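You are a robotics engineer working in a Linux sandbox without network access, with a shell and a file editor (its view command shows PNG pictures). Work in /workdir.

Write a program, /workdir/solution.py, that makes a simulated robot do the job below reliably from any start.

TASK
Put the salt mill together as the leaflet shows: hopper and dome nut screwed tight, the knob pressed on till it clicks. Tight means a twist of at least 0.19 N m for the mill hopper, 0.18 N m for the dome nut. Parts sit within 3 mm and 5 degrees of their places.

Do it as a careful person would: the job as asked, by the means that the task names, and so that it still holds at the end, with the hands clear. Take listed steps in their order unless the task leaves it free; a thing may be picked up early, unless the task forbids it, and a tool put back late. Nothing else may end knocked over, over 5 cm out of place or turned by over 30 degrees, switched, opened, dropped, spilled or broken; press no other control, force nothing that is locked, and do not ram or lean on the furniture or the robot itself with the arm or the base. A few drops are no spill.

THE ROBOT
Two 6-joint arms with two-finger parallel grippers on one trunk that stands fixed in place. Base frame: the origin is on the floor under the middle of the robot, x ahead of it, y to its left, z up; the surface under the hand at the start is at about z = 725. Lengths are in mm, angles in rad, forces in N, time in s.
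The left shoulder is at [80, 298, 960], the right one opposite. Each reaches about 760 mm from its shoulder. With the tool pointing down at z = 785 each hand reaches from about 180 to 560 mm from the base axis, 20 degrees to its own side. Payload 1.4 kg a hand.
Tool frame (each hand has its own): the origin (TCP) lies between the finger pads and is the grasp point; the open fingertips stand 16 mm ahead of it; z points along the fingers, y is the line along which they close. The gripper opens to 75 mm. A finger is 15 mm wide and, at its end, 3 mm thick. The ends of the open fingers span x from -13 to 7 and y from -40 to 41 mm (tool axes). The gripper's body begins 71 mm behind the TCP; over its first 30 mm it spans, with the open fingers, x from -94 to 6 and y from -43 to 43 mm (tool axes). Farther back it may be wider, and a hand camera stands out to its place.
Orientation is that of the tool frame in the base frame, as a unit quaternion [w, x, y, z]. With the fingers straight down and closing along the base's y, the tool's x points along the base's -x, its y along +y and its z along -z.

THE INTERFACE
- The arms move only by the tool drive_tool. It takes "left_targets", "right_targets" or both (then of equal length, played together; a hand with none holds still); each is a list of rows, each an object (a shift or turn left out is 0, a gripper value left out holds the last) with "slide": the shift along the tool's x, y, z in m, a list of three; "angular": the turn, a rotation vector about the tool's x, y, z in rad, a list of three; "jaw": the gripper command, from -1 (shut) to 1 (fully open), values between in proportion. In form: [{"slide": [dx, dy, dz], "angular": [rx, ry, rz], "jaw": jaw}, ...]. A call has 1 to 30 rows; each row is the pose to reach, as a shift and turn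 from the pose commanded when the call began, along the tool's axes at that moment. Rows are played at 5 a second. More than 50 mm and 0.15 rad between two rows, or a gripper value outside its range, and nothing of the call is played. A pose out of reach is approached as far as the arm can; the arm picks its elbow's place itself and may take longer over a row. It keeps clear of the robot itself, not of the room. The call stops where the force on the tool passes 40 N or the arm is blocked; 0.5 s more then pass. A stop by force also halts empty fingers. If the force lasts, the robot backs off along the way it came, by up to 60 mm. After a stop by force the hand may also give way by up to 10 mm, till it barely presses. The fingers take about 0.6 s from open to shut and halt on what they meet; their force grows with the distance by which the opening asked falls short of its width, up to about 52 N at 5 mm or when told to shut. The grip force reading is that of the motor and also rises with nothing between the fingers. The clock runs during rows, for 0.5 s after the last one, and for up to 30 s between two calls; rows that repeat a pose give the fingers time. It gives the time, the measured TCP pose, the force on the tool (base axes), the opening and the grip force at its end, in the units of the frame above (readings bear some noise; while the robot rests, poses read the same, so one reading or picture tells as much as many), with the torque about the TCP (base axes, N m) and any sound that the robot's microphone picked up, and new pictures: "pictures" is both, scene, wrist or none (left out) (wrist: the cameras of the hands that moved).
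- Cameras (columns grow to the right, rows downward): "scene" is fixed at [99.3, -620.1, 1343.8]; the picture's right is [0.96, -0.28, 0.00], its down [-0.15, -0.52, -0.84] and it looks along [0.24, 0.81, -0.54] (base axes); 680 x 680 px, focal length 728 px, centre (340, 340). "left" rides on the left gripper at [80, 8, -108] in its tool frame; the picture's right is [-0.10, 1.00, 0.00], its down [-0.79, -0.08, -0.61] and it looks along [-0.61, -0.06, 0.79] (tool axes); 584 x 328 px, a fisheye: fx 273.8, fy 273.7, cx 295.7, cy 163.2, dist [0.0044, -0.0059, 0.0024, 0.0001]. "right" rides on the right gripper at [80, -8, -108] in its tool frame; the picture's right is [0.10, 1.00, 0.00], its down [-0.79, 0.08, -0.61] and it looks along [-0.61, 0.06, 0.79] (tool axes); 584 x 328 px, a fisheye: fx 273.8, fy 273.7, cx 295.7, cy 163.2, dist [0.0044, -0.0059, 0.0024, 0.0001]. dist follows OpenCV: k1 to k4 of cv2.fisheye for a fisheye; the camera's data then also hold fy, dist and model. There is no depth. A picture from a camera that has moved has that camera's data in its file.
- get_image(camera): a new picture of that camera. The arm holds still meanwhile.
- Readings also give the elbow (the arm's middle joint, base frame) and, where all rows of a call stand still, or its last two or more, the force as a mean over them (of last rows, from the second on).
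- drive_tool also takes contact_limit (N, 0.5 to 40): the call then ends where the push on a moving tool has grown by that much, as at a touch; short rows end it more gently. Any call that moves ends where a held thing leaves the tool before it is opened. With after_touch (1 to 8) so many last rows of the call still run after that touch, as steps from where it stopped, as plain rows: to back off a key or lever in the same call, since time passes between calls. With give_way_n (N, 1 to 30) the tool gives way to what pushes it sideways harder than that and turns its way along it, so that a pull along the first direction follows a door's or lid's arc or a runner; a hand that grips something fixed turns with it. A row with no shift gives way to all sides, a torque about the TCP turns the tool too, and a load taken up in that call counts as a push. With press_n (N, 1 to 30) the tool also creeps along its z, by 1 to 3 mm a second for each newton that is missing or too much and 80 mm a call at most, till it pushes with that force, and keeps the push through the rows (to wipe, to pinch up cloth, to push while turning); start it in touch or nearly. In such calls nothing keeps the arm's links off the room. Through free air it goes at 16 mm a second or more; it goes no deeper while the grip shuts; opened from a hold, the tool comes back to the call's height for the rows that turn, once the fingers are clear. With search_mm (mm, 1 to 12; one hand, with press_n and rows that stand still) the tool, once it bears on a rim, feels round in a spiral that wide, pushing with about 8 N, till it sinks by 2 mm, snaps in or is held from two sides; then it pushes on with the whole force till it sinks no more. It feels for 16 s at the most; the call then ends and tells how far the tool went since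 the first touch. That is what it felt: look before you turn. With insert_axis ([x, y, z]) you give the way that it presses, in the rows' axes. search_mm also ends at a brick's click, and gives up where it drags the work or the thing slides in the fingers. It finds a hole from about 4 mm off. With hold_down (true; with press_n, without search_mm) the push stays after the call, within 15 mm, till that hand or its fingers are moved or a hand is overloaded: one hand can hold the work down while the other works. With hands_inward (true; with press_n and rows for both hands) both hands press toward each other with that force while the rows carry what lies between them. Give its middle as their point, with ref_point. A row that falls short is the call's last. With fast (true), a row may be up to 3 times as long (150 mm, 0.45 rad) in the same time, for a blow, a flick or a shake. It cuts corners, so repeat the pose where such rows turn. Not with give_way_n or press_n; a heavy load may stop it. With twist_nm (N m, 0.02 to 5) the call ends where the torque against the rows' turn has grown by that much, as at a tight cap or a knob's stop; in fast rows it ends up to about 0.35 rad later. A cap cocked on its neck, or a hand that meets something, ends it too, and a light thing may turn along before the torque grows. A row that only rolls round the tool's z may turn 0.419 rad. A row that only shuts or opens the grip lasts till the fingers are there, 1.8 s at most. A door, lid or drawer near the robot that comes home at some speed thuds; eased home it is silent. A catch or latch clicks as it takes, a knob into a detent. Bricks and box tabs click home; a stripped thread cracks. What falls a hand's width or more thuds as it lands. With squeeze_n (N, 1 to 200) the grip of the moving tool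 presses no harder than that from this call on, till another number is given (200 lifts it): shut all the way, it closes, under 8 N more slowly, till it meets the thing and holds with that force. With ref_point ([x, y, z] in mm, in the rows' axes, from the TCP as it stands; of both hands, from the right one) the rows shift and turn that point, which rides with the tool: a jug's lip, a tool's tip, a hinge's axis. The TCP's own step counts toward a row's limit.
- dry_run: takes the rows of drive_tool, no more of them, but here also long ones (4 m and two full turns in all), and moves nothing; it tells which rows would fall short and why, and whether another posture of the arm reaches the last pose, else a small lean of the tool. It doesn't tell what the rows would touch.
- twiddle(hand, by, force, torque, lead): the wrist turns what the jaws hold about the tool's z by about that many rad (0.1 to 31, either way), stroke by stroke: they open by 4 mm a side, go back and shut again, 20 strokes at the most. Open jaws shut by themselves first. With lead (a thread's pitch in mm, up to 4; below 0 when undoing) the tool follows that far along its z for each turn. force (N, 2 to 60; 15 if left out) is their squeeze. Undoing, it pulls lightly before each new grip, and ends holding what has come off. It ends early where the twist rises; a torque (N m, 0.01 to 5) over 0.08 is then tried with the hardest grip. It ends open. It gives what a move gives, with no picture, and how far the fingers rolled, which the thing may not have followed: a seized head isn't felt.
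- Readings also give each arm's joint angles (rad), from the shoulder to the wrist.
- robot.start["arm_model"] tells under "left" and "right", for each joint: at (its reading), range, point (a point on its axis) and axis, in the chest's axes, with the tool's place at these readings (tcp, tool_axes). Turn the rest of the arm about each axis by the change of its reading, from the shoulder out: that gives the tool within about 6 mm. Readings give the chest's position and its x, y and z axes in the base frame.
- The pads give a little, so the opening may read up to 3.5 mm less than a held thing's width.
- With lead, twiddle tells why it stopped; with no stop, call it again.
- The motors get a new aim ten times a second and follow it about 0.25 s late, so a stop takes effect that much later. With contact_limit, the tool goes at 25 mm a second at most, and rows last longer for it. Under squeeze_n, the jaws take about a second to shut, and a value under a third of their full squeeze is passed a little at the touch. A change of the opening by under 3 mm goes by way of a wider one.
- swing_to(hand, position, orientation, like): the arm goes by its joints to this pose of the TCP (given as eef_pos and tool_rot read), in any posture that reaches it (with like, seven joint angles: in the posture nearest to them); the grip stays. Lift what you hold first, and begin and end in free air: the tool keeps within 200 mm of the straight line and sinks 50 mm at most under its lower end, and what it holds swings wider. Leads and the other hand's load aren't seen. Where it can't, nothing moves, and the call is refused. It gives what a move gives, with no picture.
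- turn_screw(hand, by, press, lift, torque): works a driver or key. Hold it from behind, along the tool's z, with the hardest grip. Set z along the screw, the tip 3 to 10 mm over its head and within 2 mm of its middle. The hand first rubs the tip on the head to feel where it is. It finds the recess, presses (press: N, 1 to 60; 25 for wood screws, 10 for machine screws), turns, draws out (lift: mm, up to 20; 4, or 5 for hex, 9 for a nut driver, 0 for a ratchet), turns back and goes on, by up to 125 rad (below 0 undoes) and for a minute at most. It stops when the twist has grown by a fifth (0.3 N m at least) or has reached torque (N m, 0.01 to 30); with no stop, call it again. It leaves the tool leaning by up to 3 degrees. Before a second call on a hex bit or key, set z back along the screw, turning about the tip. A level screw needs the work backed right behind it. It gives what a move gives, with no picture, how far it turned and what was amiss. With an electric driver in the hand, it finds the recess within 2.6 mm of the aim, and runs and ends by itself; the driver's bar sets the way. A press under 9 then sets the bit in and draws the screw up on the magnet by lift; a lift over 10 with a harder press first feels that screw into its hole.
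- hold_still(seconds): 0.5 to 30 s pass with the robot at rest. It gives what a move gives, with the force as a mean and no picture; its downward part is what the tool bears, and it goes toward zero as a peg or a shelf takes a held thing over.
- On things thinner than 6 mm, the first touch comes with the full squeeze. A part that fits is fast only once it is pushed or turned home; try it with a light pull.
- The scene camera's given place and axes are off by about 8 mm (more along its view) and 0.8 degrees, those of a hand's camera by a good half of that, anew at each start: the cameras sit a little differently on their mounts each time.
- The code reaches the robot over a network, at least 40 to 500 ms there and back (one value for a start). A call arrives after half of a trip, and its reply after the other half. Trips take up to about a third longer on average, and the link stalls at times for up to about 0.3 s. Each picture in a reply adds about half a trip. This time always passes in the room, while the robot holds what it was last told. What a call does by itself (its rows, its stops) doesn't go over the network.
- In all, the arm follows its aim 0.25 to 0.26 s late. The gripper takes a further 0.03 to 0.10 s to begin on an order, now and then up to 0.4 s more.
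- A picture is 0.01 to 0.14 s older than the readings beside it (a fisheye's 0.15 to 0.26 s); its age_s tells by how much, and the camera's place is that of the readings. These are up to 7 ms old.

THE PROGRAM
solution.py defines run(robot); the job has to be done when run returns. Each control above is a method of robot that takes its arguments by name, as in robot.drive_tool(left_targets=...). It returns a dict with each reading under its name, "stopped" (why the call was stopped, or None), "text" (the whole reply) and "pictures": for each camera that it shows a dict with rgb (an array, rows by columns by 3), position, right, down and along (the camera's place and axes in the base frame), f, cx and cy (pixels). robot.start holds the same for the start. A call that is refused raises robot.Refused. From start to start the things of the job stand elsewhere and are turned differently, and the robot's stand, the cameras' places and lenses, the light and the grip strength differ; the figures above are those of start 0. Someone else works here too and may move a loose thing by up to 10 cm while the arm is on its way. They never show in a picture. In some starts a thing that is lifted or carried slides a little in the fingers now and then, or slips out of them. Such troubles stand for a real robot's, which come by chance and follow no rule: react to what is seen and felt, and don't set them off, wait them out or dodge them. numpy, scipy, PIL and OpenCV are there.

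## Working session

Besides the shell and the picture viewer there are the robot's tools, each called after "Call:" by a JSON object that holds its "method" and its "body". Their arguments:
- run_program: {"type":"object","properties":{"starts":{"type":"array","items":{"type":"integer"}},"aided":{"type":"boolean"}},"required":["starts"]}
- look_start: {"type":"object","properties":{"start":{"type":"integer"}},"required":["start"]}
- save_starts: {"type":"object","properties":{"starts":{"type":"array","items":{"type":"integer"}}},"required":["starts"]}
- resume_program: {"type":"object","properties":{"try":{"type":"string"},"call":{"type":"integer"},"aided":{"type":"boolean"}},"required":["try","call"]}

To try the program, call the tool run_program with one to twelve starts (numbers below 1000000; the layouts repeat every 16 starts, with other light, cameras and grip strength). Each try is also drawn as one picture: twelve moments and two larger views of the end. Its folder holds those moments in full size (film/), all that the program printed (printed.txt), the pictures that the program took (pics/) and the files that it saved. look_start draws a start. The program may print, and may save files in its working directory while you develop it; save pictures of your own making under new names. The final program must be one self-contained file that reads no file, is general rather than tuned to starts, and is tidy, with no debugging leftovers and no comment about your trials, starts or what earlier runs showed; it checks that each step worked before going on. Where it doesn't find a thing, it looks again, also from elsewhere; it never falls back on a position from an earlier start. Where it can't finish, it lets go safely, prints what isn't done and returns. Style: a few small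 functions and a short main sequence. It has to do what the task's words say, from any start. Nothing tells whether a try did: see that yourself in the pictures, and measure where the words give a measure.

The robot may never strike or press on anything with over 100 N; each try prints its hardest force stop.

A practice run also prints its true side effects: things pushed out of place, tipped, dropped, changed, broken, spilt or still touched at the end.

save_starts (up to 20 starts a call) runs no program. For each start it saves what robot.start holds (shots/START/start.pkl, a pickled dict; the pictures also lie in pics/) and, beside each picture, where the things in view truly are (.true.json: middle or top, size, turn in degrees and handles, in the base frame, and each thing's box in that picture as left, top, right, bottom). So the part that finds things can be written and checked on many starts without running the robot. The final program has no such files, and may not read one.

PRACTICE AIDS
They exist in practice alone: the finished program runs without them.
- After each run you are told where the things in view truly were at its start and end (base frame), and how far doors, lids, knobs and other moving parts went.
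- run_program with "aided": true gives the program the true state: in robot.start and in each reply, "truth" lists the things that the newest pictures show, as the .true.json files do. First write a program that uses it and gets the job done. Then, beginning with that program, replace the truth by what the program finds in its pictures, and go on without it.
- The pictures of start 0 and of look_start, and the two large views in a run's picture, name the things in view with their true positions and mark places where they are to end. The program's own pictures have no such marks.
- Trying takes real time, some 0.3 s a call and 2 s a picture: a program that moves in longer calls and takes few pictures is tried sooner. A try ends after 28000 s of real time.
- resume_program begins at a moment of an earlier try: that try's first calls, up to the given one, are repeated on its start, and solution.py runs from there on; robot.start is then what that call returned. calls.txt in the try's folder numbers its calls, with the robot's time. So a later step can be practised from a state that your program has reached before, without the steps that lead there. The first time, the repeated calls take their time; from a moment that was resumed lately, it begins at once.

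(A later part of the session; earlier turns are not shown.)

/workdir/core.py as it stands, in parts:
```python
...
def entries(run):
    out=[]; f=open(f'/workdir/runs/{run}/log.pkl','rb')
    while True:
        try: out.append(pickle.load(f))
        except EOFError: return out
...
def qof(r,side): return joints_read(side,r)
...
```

```bash
cd /workdir; grep -v "torque\|watcher" runs/019_start3/trace.txt | tr -s ' ' | cut -c1-250 | head -50; grep -c torque runs/019_start3/trace.txt; grep torque runs/019_start3/trace.txt | tr -s ' ' | cut -c1-220 | head -24
```

```text
[680 1365s] restored /workdir/runs/018_start3/ck_680.key 0.7999999999999545
[683 1374s] measure base 8 q0.60 d [-2.7 5.6 0.2] r [ 0. -0. -0.] at [465.5 16.8 725.2] 3 sup [20] true([473.0, 23.0] y-86.0 t0 z725.0)
[687 1382s] stop at [472.8 -55.3 900. ]
[687 1382s] strokes ['dome nut'] 35.1 -34.9 -104.9 [0.0, 20.0, -0.0] true([473.0, 23.0] y-63.0 t0 z902.0)
[689 1389s] measure base 8 q0.48 d [ 1.9 -3.7 -0.9] r [ 0. 0. -1.3] at [467.4 13.1 724.1] 2 sup [72] true([473.0, 23.0] y-86.0 t0 z725.0)
[693 1402s] stroke ['dome nut', 'spindle', 'crank'] 0.389 25.2 [-2.7, -2.0, -1.5] [-5.1, 43.1, -39.1, 34.0, -11.7, -47.3] true([474.0, 24.0] y159.0 t0 z902.0) true([474.0, 24.0] y163.0 t0 z787.0) true([482.0, -10.0] y-76.0 t8 z877.0)
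[697 1420s] stroke ['dome nut', 'spindle', 'crank'] 0.8 24.9 [-1.0, -1.3, -5.8] [-6.6, 11.4, 2.6, 6.0, -10.1, -21.3] true([475.0, 23.0] y18.0 t1 z901.0) true([474.0, 24.0] y149.0 t1 z787.0) true([483.0, -10.0] y-77.0 t1 z883.0)
[700 1435s] stroke ['dome nut', 'spindle', 'crank'] 1.2 24.9 [-0.9, -2.0, -4.9] [-3.4, 13.3, -1.0, 9.1, -12.8, -20.1] true([475.0, 23.0] y-120.0 t1 z901.0) true([474.0, 24.0] y147.0 t1 z787.0) true([482.0, -10.0] y-78.0 t1 z883.0)
[705 1453s] stroke ['dome nut', 'spindle', 'crank'] 1.6 24.5 [-0.7, -2.2, -5.6] [-4.6, 20.1, -13.6, 26.7, -12.8, -38.4] true([476.0, 24.0] y105.0 t1 z901.0) true([475.0, 24.0] y146.0 t1 z787.0) true([482.0, -10.0] y-79.0 t1 z883.0)
[707 1468s] stroke ['dome nut', 'spindle', 'crank'] 1.9 24.1 [-2.6, -3.0, -1.4] [-3.4, 46.3, -43.6, 42.1, -4.2, -37.2] true([475.0, 24.0] y-33.0 t0 z900.0) true([474.0, 24.0] y148.0 t0 z787.0) true([482.0, -9.0] y-78.0 t0 z884.0)
[710 1482s] stroke ['dome nut', 'spindle', 'crank'] 2.3 24.0 [-2.9, -4.0, -0.6] [-4.0, 39.4, -31.3, 35.5, -1.2, -42.8] true([474.0, 23.0] y-170.0 t0 z900.0) true([474.0, 23.0] y149.0 t0 z787.0) true([482.0, -10.0] y-77.0 t0 z884.0)
[714 1500s] stroke ['dome nut', 'spindle', 'crank'] 2.7 24.0 [-1.2, -3.5, -1.4] [-2.9, 15.0, 12.7, 6.1, -9.9, -23.9] true([476.0, 22.0] y54.0 t1 z899.0) true([475.0, 23.0] y147.0 t1 z787.0) true([482.0, -11.0] y-79.0 t1 z883.0)
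[719 1517s] stroke ['dome nut', 'spindle', 'crank'] 3.1 23.8 [-3.0, -4.1, -0.9] [-6.1, 36.2, -18.9, 30.8, -10.4, -48.4] true([474.0, 22.0] y-79.0 t0 z899.0) true([474.0, 22.0] y150.0 t0 z787.0) true([481.0, -11.0] y-77.0 t1 z883.0)
[721 1531s] stroke ['dome nut', 'spindle', 'crank'] 3.5 23.7 [-2.7, -4.0, 0.1] [-4.1, 42.9, -27.7, 36.4, -8.2, -44.3] true([474.0, 22.0] y145.0 t0 z899.0) true([474.0, 22.0] y149.0 t0 z787.0) true([482.0, -11.0] y-77.0 t1 z883.0)
[723 1546s] stroke ['dome nut', 'spindle', 'crank'] 3.9 24.2 [-2.8, -4.1, 0.3] [-3.9, 37.8, -20.6, 27.6, -4.5, -23.1] true([474.0, 22.0] y9.0 t0 z898.0) true([474.0, 23.0] y148.0 t0 z787.0) true([482.0, -11.0] y-77.0 t1 z883.0)
[725 1559s] stroke ['dome nut', 'spindle', 'crank'] 4.3 23.6 [-2.4, -3.5, -2.4] [-3.6, 35.2, -22.9, 31.3, -8.3, -27.8] true([475.0, 23.0] y-126.0 t0 z898.0) true([474.0, 23.0] y148.0 t0 z787.0) true([482.0, -10.0] y-77.0 t1 z883.0)
[727 1573s] stroke ['dome nut', 'spindle', 'crank'] 4.7 23.6 [-2.4, -2.8, 0.7] [-1.9, 37.7, -19.2, 25.7, -7.8, -33.7] true([474.0, 23.0] y100.0 t0 z898.0) true([474.0, 24.0] y150.0 t0 z787.0) true([481.0, -10.0] y-78.0 t1 z883.0)
[729 1587s] stroke ['dome nut', 'spindle', 'crank'] 5.1 23.8 [-2.4, -3.1, 0.1] [-4.0, 32.1, -10.4, 19.1, -11.7, -25.5] true([474.0, 23.0] y-36.0 t1 z897.0) true([474.0, 23.0] y149.0 t1 z787.0) true([482.0, -10.0] y-78.0 t1 z883.0)
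[731 1601s] stroke ['dome nut', 'spindle', 'crank'] 5.4 23.9 [-2.2, -3.1, -1.6] [-3.4, 32.3, -14.0, 27.5, -11.9, -44.7] true([474.0, 23.0] y-170.0 t1 z897.0) true([474.0, 23.0] y148.0 t1 z787.0) true([482.0, -11.0] y-78.0 t1 z883.0)
[734 1614s] stroke ['dome nut', 'spindle', 'crank'] 5.8 23.8 [-4.7, -4.0, -3.5] [0.4, -0.2, 0.2, -1.2, -1.4, -10.2] true([476.0, 24.0] y144.0 t1 z897.0) true([475.0, 24.0] y150.0 t1 z787.0) true([483.0, -10.0] y-79.0 t2 z884.0)
[750 1647s] stroke ['dome nut', 'spindle', 'crank'] 6.2 25.2 [-2.3, -3.0, 1.9] [-2.9, 35.6, -10.3, 21.5, -10.7, -43.5] true([474.0, 22.0] y-8.0 t1 z896.0) true([474.0, 23.0] y146.0 t1 z787.0) true([480.0, -11.0] y-81.0 t1 z883.0)
[752 1661s] stroke ['dome nut', 'spindle', 'crank'] 6.6 26.1 [-2.8, -3.0, -0.1] [-3.1, 45.6, -33.7, 36.4, -9.6, -41.7] true([474.0, 23.0] y-147.0 t0 z896.0) true([474.0, 23.0] y68.0 t0 z787.0) true([442.0, 12.0] y-162.0 t1 z883.0)
[754 1674s] stroke ['dome nut', 'spindle', 'crank'] 7.0 25.3 [-2.4, -2.7, 0.5] [-3.0, 32.8, -6.6, 17.8, -11.9, -40.1] true([474.0, 24.0] y72.0 t0 z896.0) true([474.0, 24.0] y-37.0 t0 z787.0) true([473.0, 58.0] y93.0 t0 z884.0)
[756 1686s] stroke ['dome nut', 'spindle', 'crank'] 7.4 25.1 [-2.6, -2.2, 0.0] [-1.9, 42.8, -27.8, 31.6, -10.8, -45.4] true([474.0, 24.0] y-68.0 t0 z896.0) true([474.0, 24.0] y-146.0 t0 z787.0) true([507.0, 14.0] y-17.0 t0 z884.0)
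[759 1704s] stroke ['dome nut', 'spindle', 'crank'] 7.8 24.4 [-1.9, -1.5, -1.3] [-0.2, -0.4, 0.2, 0.3, -0.3, -6.1] true([475.0, 24.0] y152.0 t1 z896.0) true([475.0, 24.0] y148.0 t1 z787.0) true([480.0, -10.0] y-82.0 t1 z884.0)
[777 1739s] stroke ['dome nut', 'spindle', 'crank'] 8.2 23.7 [-3.9, -3.8, -0.4] [-5.2, 34.5, -16.7, 17.6, 0.5, -22.5] true([473.0, 24.0] y9.0 t0 z896.0) true([473.0, 24.0] y6.0 t0 z787.0) true([449.0, 48.0] y135.0 t0 z884.0)
[781 1757s] stroke ['dome nut', 'spindle', 'crank'] 8.6 23.7 [-3.0, -3.4, 1.1] [-4.1, 36.1, -13.4, 16.0, -6.4, -19.6] true([474.0, 24.0] y-127.0 t0 z896.0) true([474.0, 24.0] y-130.0 t0 z787.0) true([508.0, 23.0] y-1.0 t0 z884.0)
[783 1772s] stroke ['dome nut', 'spindle', 'crank'] 8.9 23.9 [-2.0, -2.9, 2.1] [-2.0, 35.9, -13.4, 21.4, -7.7, -41.4] true([475.0, 23.0] y100.0 t0 z896.0) true([474.0, 24.0] y96.0 t0 z787.0) true([451.0, -1.0] y-134.0 t0 z884.0)
[785 1786s] stroke ['dome nut', 'spindle', 'crank'] 9.3 23.9 [-1.3, -2.5, 0.0] [-2.1, 15.8, 17.2, 3.3, -12.3, -44.1] true([475.0, 24.0] y-35.0 t1 z896.0) true([475.0, 24.0] y-39.0 t1 z787.0) true([475.0, 58.0] y90.0 t1 z884.0)
[807 1827s] stroke ['dome nut', 'spindle', 'crank'] 9.7 25.4 [-1.3, -3.1, 1.1] [-6.9, 32.0, -11.6, 22.4, -10.8, -48.4] true([475.0, 23.0] y173.0 t1 z896.0) true([475.0, 23.0] y169.0 t1 z787.0) true([491.0, -7.0] y-62.0 t1 z883.0)
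[827 1864s] stroke ['dome nut', 'spindle', 'crank'] 10.1 23.9 [-2.4, -3.5, 0.1] [-4.7, 35.6, -18.5, 24.0, -8.8, -45.8] true([474.0, 24.0] y10.0 t0 z896.0) true([474.0, 24.0] y7.0 t0 z787.0) true([450.0, 47.0] y136.0 t0 z884.0)
[844 1897s] stroke ['dome nut', 'spindle', 'crank'] 10.5 25.3 [-1.9, -3.8, 1.3] [-4.0, 24.2, 4.1, 9.4, -6.9, -33.6] true([475.0, 23.0] y-151.0 t0 z896.0) true([475.0, 24.0] y-154.0 t0 z787.0) true([506.0, 9.0] y-25.0 t0 z883.0)
[863 1933s] stroke ['dome nut', 'spindle', 'crank'] 10.9 23.7 [-2.7, -4.8, 3.0] [-4.3, 20.2, 22.5, -3.2, -1.5, -46.2] true([474.0, 24.0] y54.0 t0 z896.0) true([474.0, 24.0] y50.0 t0 z787.0) true([440.0, 24.0] y179.0 t0 z884.0)
[879 1966s] stroke ['dome nut', 'spindle', 'crank'] 11.3 25.8 [-1.7, -2.9, -0.3] [-2.4, 11.1, 32.6, -13.3, -6.5, -22.0] true([475.0, 24.0] y-106.0 t0 z896.0) true([475.0, 24.0] y-110.0 t0 z787.0) true([507.0, 35.0] y20.0 t0 z883.0)
[896 2001s] stroke ['dome nut', 'spindle', 'crank'] 11.7 23.4 [-1.9, -3.4, 2.2] [-4.4, 4.0, 51.3, -27.6, -7.1, -19.8] true([474.0, 22.0] y99.0 t1 z896.0) true([474.0, 23.0] y95.0 t1 z787.0) true([450.0, -1.0] y-135.0 t1 z883.0)
[917 2042s] stroke ['dome nut', 'spindle', 'crank'] 12.1 25.6 [-1.2, -2.7, 1.6] [-6.1, 19.9, 22.2, -5.8, -7.4, -44.2] true([476.0, 24.0] y-55.0 t1 z896.0) true([475.0, 24.0] y-59.0 t1 z787.0) true([486.0, 56.0] y71.0 t1 z884.0)
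[937 2078s] stroke ['dome nut', 'spindle', 'crank'] 12.4 23.8 [-0.7, -3.5, 0.3] [-4.3, 1.3, 49.1, -24.0, -10.2, -44.2] true([476.0, 23.0] y146.0 t1 z896.0) true([475.0, 23.0] y143.0 t1 z787.0) true([477.0, -11.0] y-88.0 t1 z883.0)
[956 2115s] stroke ['dome nut', 'spindle', 'crank'] 12.8 23.9 [-1.6, -3.2, 0.6] [-2.1, 13.6, 30.2, -13.5, -5.3, -40.7] true([475.0, 24.0] y10.0 t0 z896.0) true([475.0, 24.0] y6.0 t0 z787.0) true([451.0, 48.0] y135.0 t0 z884.0)
[976 2155s] stroke ['dome nut', 'spindle', 'crank'] 13.2 23.8 [-0.8, -4.9, 3.3] [-9.0, 4.4, 54.0, -20.0, 0.0, -44.5] true([476.0, 23.0] y-125.0 t1 z896.0) true([475.0, 23.0] y-129.0 t1 z787.0) true([510.0, 23.0] y0.0 t1 z883.0)
[990 2179s] Traceback (most recent call last):
 File "solution.py", line 1537, in run
 try: main(REC)
 ~~~~^^^^^
 File "solution.py", line 1549, in main
 b.screw('dome nut',helper)
 ~~~~~~~^^^^^^^^^^^^^^^^^^^
 File "solution.py", line 1476, in screw
 raise Trouble(f"the {name} does not get tight")
<run_path>.Trouble: the dome nut does not get tight

80
[733 1613s] STOPPED stopped in row 10 (left hand): the torque grew by the amount asked; the commanded pose is now the measured one
[740 1624s] torque ['dome nut', 'crank'] 0.025 -24.7 [-2.5, -7.1, 0.9, -20.8, -11.8, -13.6] true([474.0, 24.0] y142.0 t0 z897.0) true([481.0, -9.0] y-79.0 t0 z884.0)
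[741 1626s] torque ['dome nut', 'crank'] 0.017 -27.1 [-3.6, -8.7, 3.9, -22.6, -13.0, -12.3] true([474.0, 24.0] y140.0 t0 z897.0) true([481.0, -9.0] y-78.0 t0 z884.0)
[742 1627s] torque ['dome nut', 'crank'] 0.039 -29.2 [-3.1, -10.2, 6.8, -25.3, -13.2, -14.6] true([475.0, 24.0] y138.0 t0 z897.0) true([481.0, -9.0] y-79.0 t0 z884.0)
[743 1628s] torque ['dome nut', 'crank'] 0.064 -31.2 [-4.0, -11.1, 8.4, -25.8, -15.0, -16.5] true([475.0, 24.0] y136.0 t0 z897.0) true([481.0, -9.0] y-79.0 t0 z884.0)
[744 1630s] torque ['dome nut', 'crank'] 0.019 -33.4 [-3.7, -11.8, 9.7, -27.2, -13.4, -12.4] true([475.0, 24.0] y133.0 t0 z897.0) true([481.0, -10.0] y-79.0 t0 z884.0)
[745 1631s] torque ['dome nut', 'crank'] 0.039 -35.6 [-4.7, -9.2, 4.9, -23.1, -15.0, -13.8] true([474.0, 24.0] y131.0 t0 z897.0) true([481.0, -10.0] y-79.0 t0 z884.0)
[758 1702s] STOPPED stopped in row 21 (left hand): the torque grew by the amount asked; the commanded pose is now the measured one
[767 1717s] torque ['dome nut', 'crank'] 0.027 -24.8 [-4.4, 13.4, -1.6, 7.4, -14.0, -13.0] true([475.0, 24.0] y150.0 t0 z896.0) true([478.0, -10.0] y-84.0 t0 z884.0)
[768 1718s] torque ['dome nut', 'crank'] 0.089 -26.8 [-5.8, 12.4, 1.1, 5.2, -16.8, -18.3] true([475.0, 23.0] y148.0 t1 z896.0) true([477.0, -11.0] y-86.0 t1 z883.0)
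[769 1719s] torque ['dome nut', 'crank'] 0.023 -28.7 [-2.8, 10.6, 3.7, 3.5, -10.2, -14.0] true([475.0, 24.0] y146.0 t1 z896.0) true([476.0, -10.0] y-89.0 t1 z884.0)
[770 1721s] torque ['dome nut', 'crank'] 0.008 -31.2 [-4.3, 9.6, 5.7, 1.5, -12.0, -11.8] true([475.0, 24.0] y143.0 t1 z896.0) true([474.0, -10.0] y-91.0 t1 z884.0)
[771 1722s] torque ['dome nut', 'crank'] 0.083 -33.2 [-5.7, 8.5, 8.0, -0.3, -16.1, -18.0] true([475.0, 23.0] y141.0 t1 z896.0) true([473.0, -11.0] y-93.0 t1 z883.0)
[772 1723s] torque ['dome nut', 'crank'] 0.016 -35.4 [-6.3, 8.1, 8.8, -1.0, -14.4, -11.7] true([475.0, 23.0] y139.0 t1 z896.0) true([472.0, -11.0] y-95.0 t1 z883.0)
[794 1801s] torque ['dome nut', 'crank'] 0.019 -24.6 [-3.9, 23.3, -15.7, 17.8, -10.3, -13.5] true([474.0, 24.0] y-38.0 t0 z896.0) true([475.0, 58.0] y88.0 t0 z884.0)
[795 1803s] torque ['dome nut', 'crank'] 0.036 -26.8 [-5.0, 21.1, -12.0, 15.0, -12.0, -14.6] true([474.0, 24.0] y-41.0 t0 z896.0) true([477.0, 58.0] y85.0 t0 z884.0)
[796 1804s] torque ['dome nut', 'crank'] 0.068 -28.8 [-5.4, 19.8, -9.5, 12.5, -13.1, -17.5] true([474.0, 24.0] y-43.0 t0 z896.0) true([478.0, 58.0] y83.0 t0 z884.0)
[797 1805s] torque ['dome nut', 'crank'] 0.074 -30.8 [-5.6, 19.4, -8.1, 12.1, -13.3, -18.0] true([474.0, 24.0] y-45.0 t0 z896.0) true([479.0, 57.0] y81.0 t0 z884.0)
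[798 1807s] torque ['dome nut', 'crank'] 0.074 -32.7 [-6.0, 18.7, -7.0, 10.5, -13.1, -18.1] true([474.0, 24.0] y-46.0 t0 z896.0) true([480.0, 57.0] y79.0 t0 z884.0)
[799 1808s] torque ['dome nut', 'crank'] 0.071 -34.7 [-6.2, 18.4, -6.6, 10.3, -13.1, -17.8] true([474.0, 24.0] y-48.0 t0 z896.0) true([481.0, 57.0] y77.0 t0 z884.0)
[814 1839s] torque ['dome nut', 'crank'] 0.011 -24.7 [2.4, 21.7, -0.9, -11.0, -7.6, -13.6] true([474.0, 25.0] y170.0 t0 z896.0) true([489.0, -6.0] y-64.0 t0 z884.0)
[815 1840s] torque ['dome nut', 'crank'] 0.051 -26.9 [0.8, 19.9, 2.4, -14.1, -11.1, -16.5] true([474.0, 24.0] y168.0 t0 z896.0) true([488.0, -7.0] y-66.0 t0 z884.0)
[816 1842s] torque ['dome nut', 'crank'] 0.005 -29.4 [-0.4, 18.1, 5.9, -17.1, -12.0, -11.5] true([474.0, 24.0] y165.0 t0 z896.0) true([486.0, -8.0] y-69.0 t0 z884.0)
[817 1843s] torque ['dome nut', 'crank'] 0.043 -31.6 [-1.5, 17.0, 8.2, -18.7, -15.1, -14.3] true([474.0, 24.0] y163.0 t0 z896.0) true([485.0, -8.0] y-71.0 t0 z884.0)
```

View /workdir/runs/019_start3/film.png

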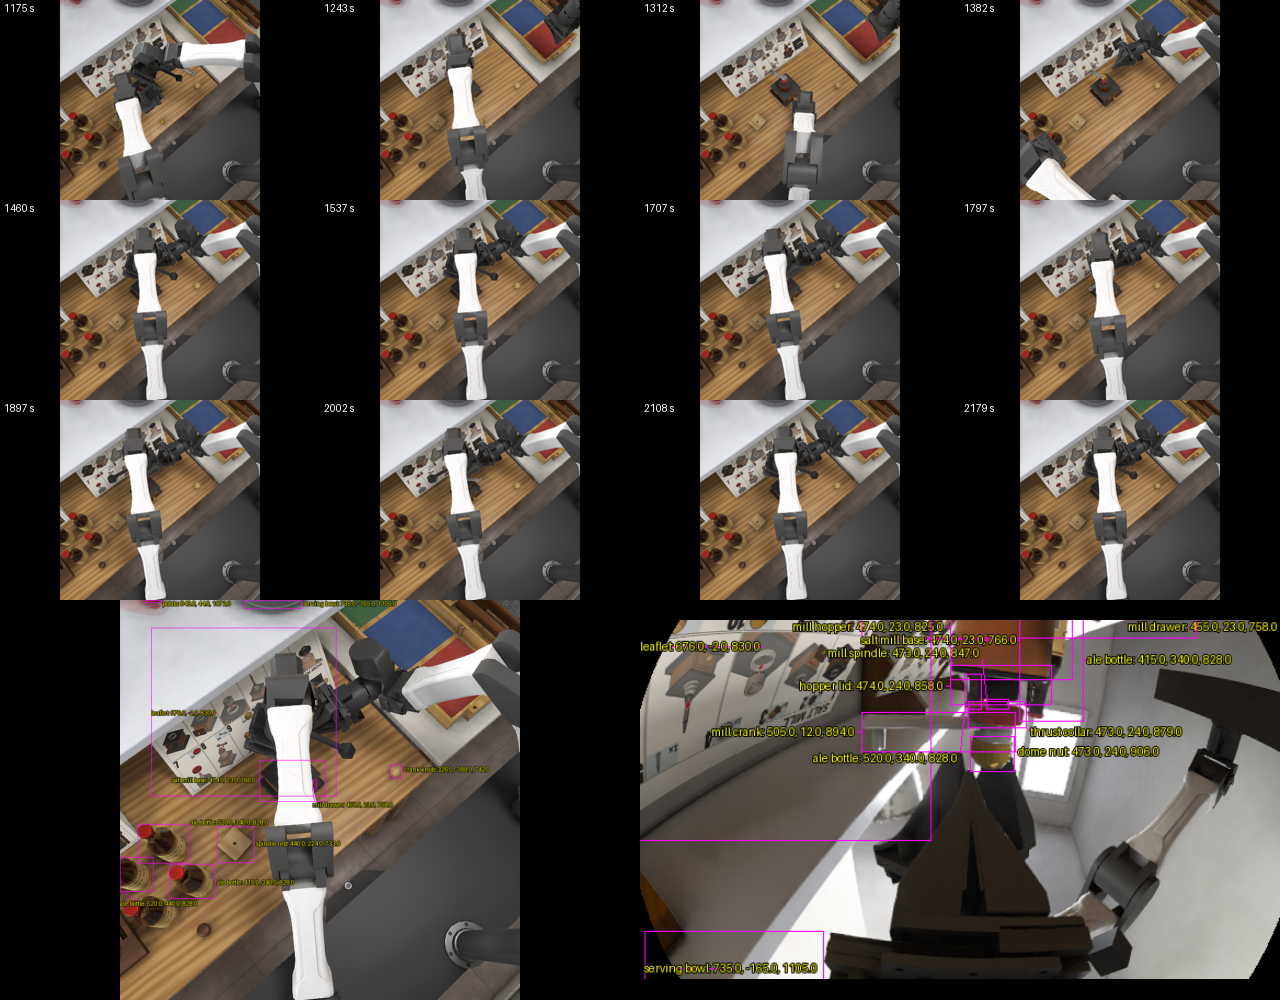

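```bash
cd /workdir && cat > t.py <<'E'
from core import *
np.set_printoptions(precision=1)
E=[e for e in entries('019_start3') if e['kind']=='call' and 'right_eef_pos' in e['reply']]
last=None; t0=0
for e in E:
    r=e['reply']; p=np.array(r['right_eef_pos']); q=qof(r,'right')
    if last is None or np.linalg.norm(p-last)>0.6:
        print(e['n'],r['time_s'],p,np.degrees(q),r['right_force']); last=p
print()
for e in E:
    r=e['reply']
    if 719<=e['n']<=727: print(e['n'],e['name'],len(e['kw'].get('left_targets',[])),{k:v for k,v in e['kw'].items() if 'targets' not in k},round(r['time_s']-t0,1))
    t0=r['time_s']
E
python3 t.py | head -50
```

```text
681 1370.0 [339.9   5.7 937.8] [ 34.1  13.4 108.8  27.7  44.  -50.2] [-2.7, -1.2, -0.5]
682 1373.5 [472.2 -86.6 932.9] [  8.8  24.6 119.2 -26.7  21.5 -24.7] [0.4, 0.7, 2.0]
684 1376.4 [467.6 -78.1 910. ] [ 10.2  27.7 121.7 -33.7  22.8 -23.4] [1.6, -1.8, 2.9]
685 1378.9 [474.7 -47.7 912.5] [ 14.2  30.1 118.8 -37.4  26.  -19.2] [-5.3, -2.2, 1.9]
686 1380.3 [473.2 -48.5 908.5] [ 14.2  30.  118.7 -35.3  26.4 -20.3] [-1.3, -0.6, -2.3]
687 1381.6 [472.9 -46.8 909.3] [ 14.4  30.  118.8 -35.8  26.5 -19.7] [0.2, -1.0, -0.7]
688 1388.7 [472.8 -46.4 910.4] [ 14.5  29.9 118.7 -35.8  26.5 -19.7] [-0.2, 0.1, -1.6]
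692 1395.3 [472.9 -46.  910.9] [ 14.5  29.9 118.7 -35.8  26.5 -19.7] [-0.2, -0.3, -0.8]
694 1408.5 [473.1 -45.5 911.3] [ 14.6  29.8 118.6 -35.9  26.5 -19.6] [0.3, -1.4, 0.1]
697 1419.5 [473.2 -45.1 912.3] [ 14.6  29.8 118.6 -35.9  26.5 -19.6] [-0.7, -0.5, -0.9]
700 1435.3 [471.9 -44.4 912.9] [ 14.7  29.8 118.5 -36.   26.  -19.3] [-0.7, -0.6, 0.4]
705 1453.4 [471.4 -44.  913.7] [ 14.7  29.7 118.5 -36.   25.7 -19.2] [0.5, -1.6, -0.2]
707 1468.2 [471.8 -43.8 914.1] [ 14.7  29.8 118.4 -36.1  25.8 -19.2] [-0.1, 0.0, 0.0]
711 1488.2 [472.  -43.8 914.7] [ 14.7  29.7 118.4 -36.1  25.8 -19.2] [0.1, -1.1, -1.1]
714 1499.5 [471.7 -43.2 915.1] [ 14.7  29.7 118.4 -36.1  25.7 -19.2] [0.0, 0.9, -0.5]
721 1531.1 [472.3 -43.1 915.6] [ 14.8  29.7 118.3 -36.3  25.8 -19.2] [0.4, 0.7, 0.8]
725 1559.4 [472.6 -43.1 916.2] [ 14.8  29.6 118.3 -36.3  25.9 -19.2] [-0.3, -0.3, 0.6]
731 1601.3 [473.  -42.9 916.7] [ 14.8  29.6 118.3 -36.4  25.9 -19.2] [-0.2, 0.0, 1.4]
733 1612.8 [471.6 -42.3 917.2] [ 14.8  29.6 118.3 -36.4  25.4 -19.2] [-0.6, 0.0, 0.0]
758 1702.3 [469.  -41.8 918.3] [ 14.8  29.6 118.3 -36.4  24.5 -19.2] [-0.1, 0.9, -1.0]

719 drive_tool 20 {'squeeze_n': 10, 'twist_nm': 0.15} 8.0
720 drive_tool 22 {} 5.6
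721 drive_tool 21 {'squeeze_n': 10, 'twist_nm': 0.15} 8.3
722 drive_tool 22 {} 5.6
723 drive_tool 21 {'squeeze_n': 10, 'twist_nm': 0.15} 8.9
724 drive_tool 22 {} 5.6
725 drive_tool 21 {'squeeze_n': 10, 'twist_nm': 0.15} 8.2
726 drive_tool 22 {} 5.6
727 drive_tool 21 {'squeeze_n': 10, 'twist_nm': 0.15} 7.7
```

```bash
cd /workdir && ls && wc -l src/*.py dev/*.py && cat mk.sh
```

```text
G0.pkl
__pycache__
core.py
dev
lib0.py
mk.sh
mock.py
old
pics
runs
shots
solution.py
src
start0
t.py
t2.py
t3.py
util.py
v
  153 src/a_geometry.py
  226 src/b_camera.py
  210 src/c_shapes.py
  153 src/d_arm.py
   58 src/e_find.py
  205 src/f_bench.py
  154 src/g_hands.py
  317 src/h_steps.py
   63 dev/rec.py
   30 dev/x1.py
   13 dev/x2.py
   17 dev/x3.py
   47 dev/x4.py
    8 dev/x5.py
   15 dev/x6.py
   10 dev/x7.py
   38 dev/x8.py
   39 dev/x9.py
 1756 total
#!/bin/bash
cd /workdir; cat src/*.py dev/rec.py "$@" > solution.py; python3 -m py_compile solution.py
```

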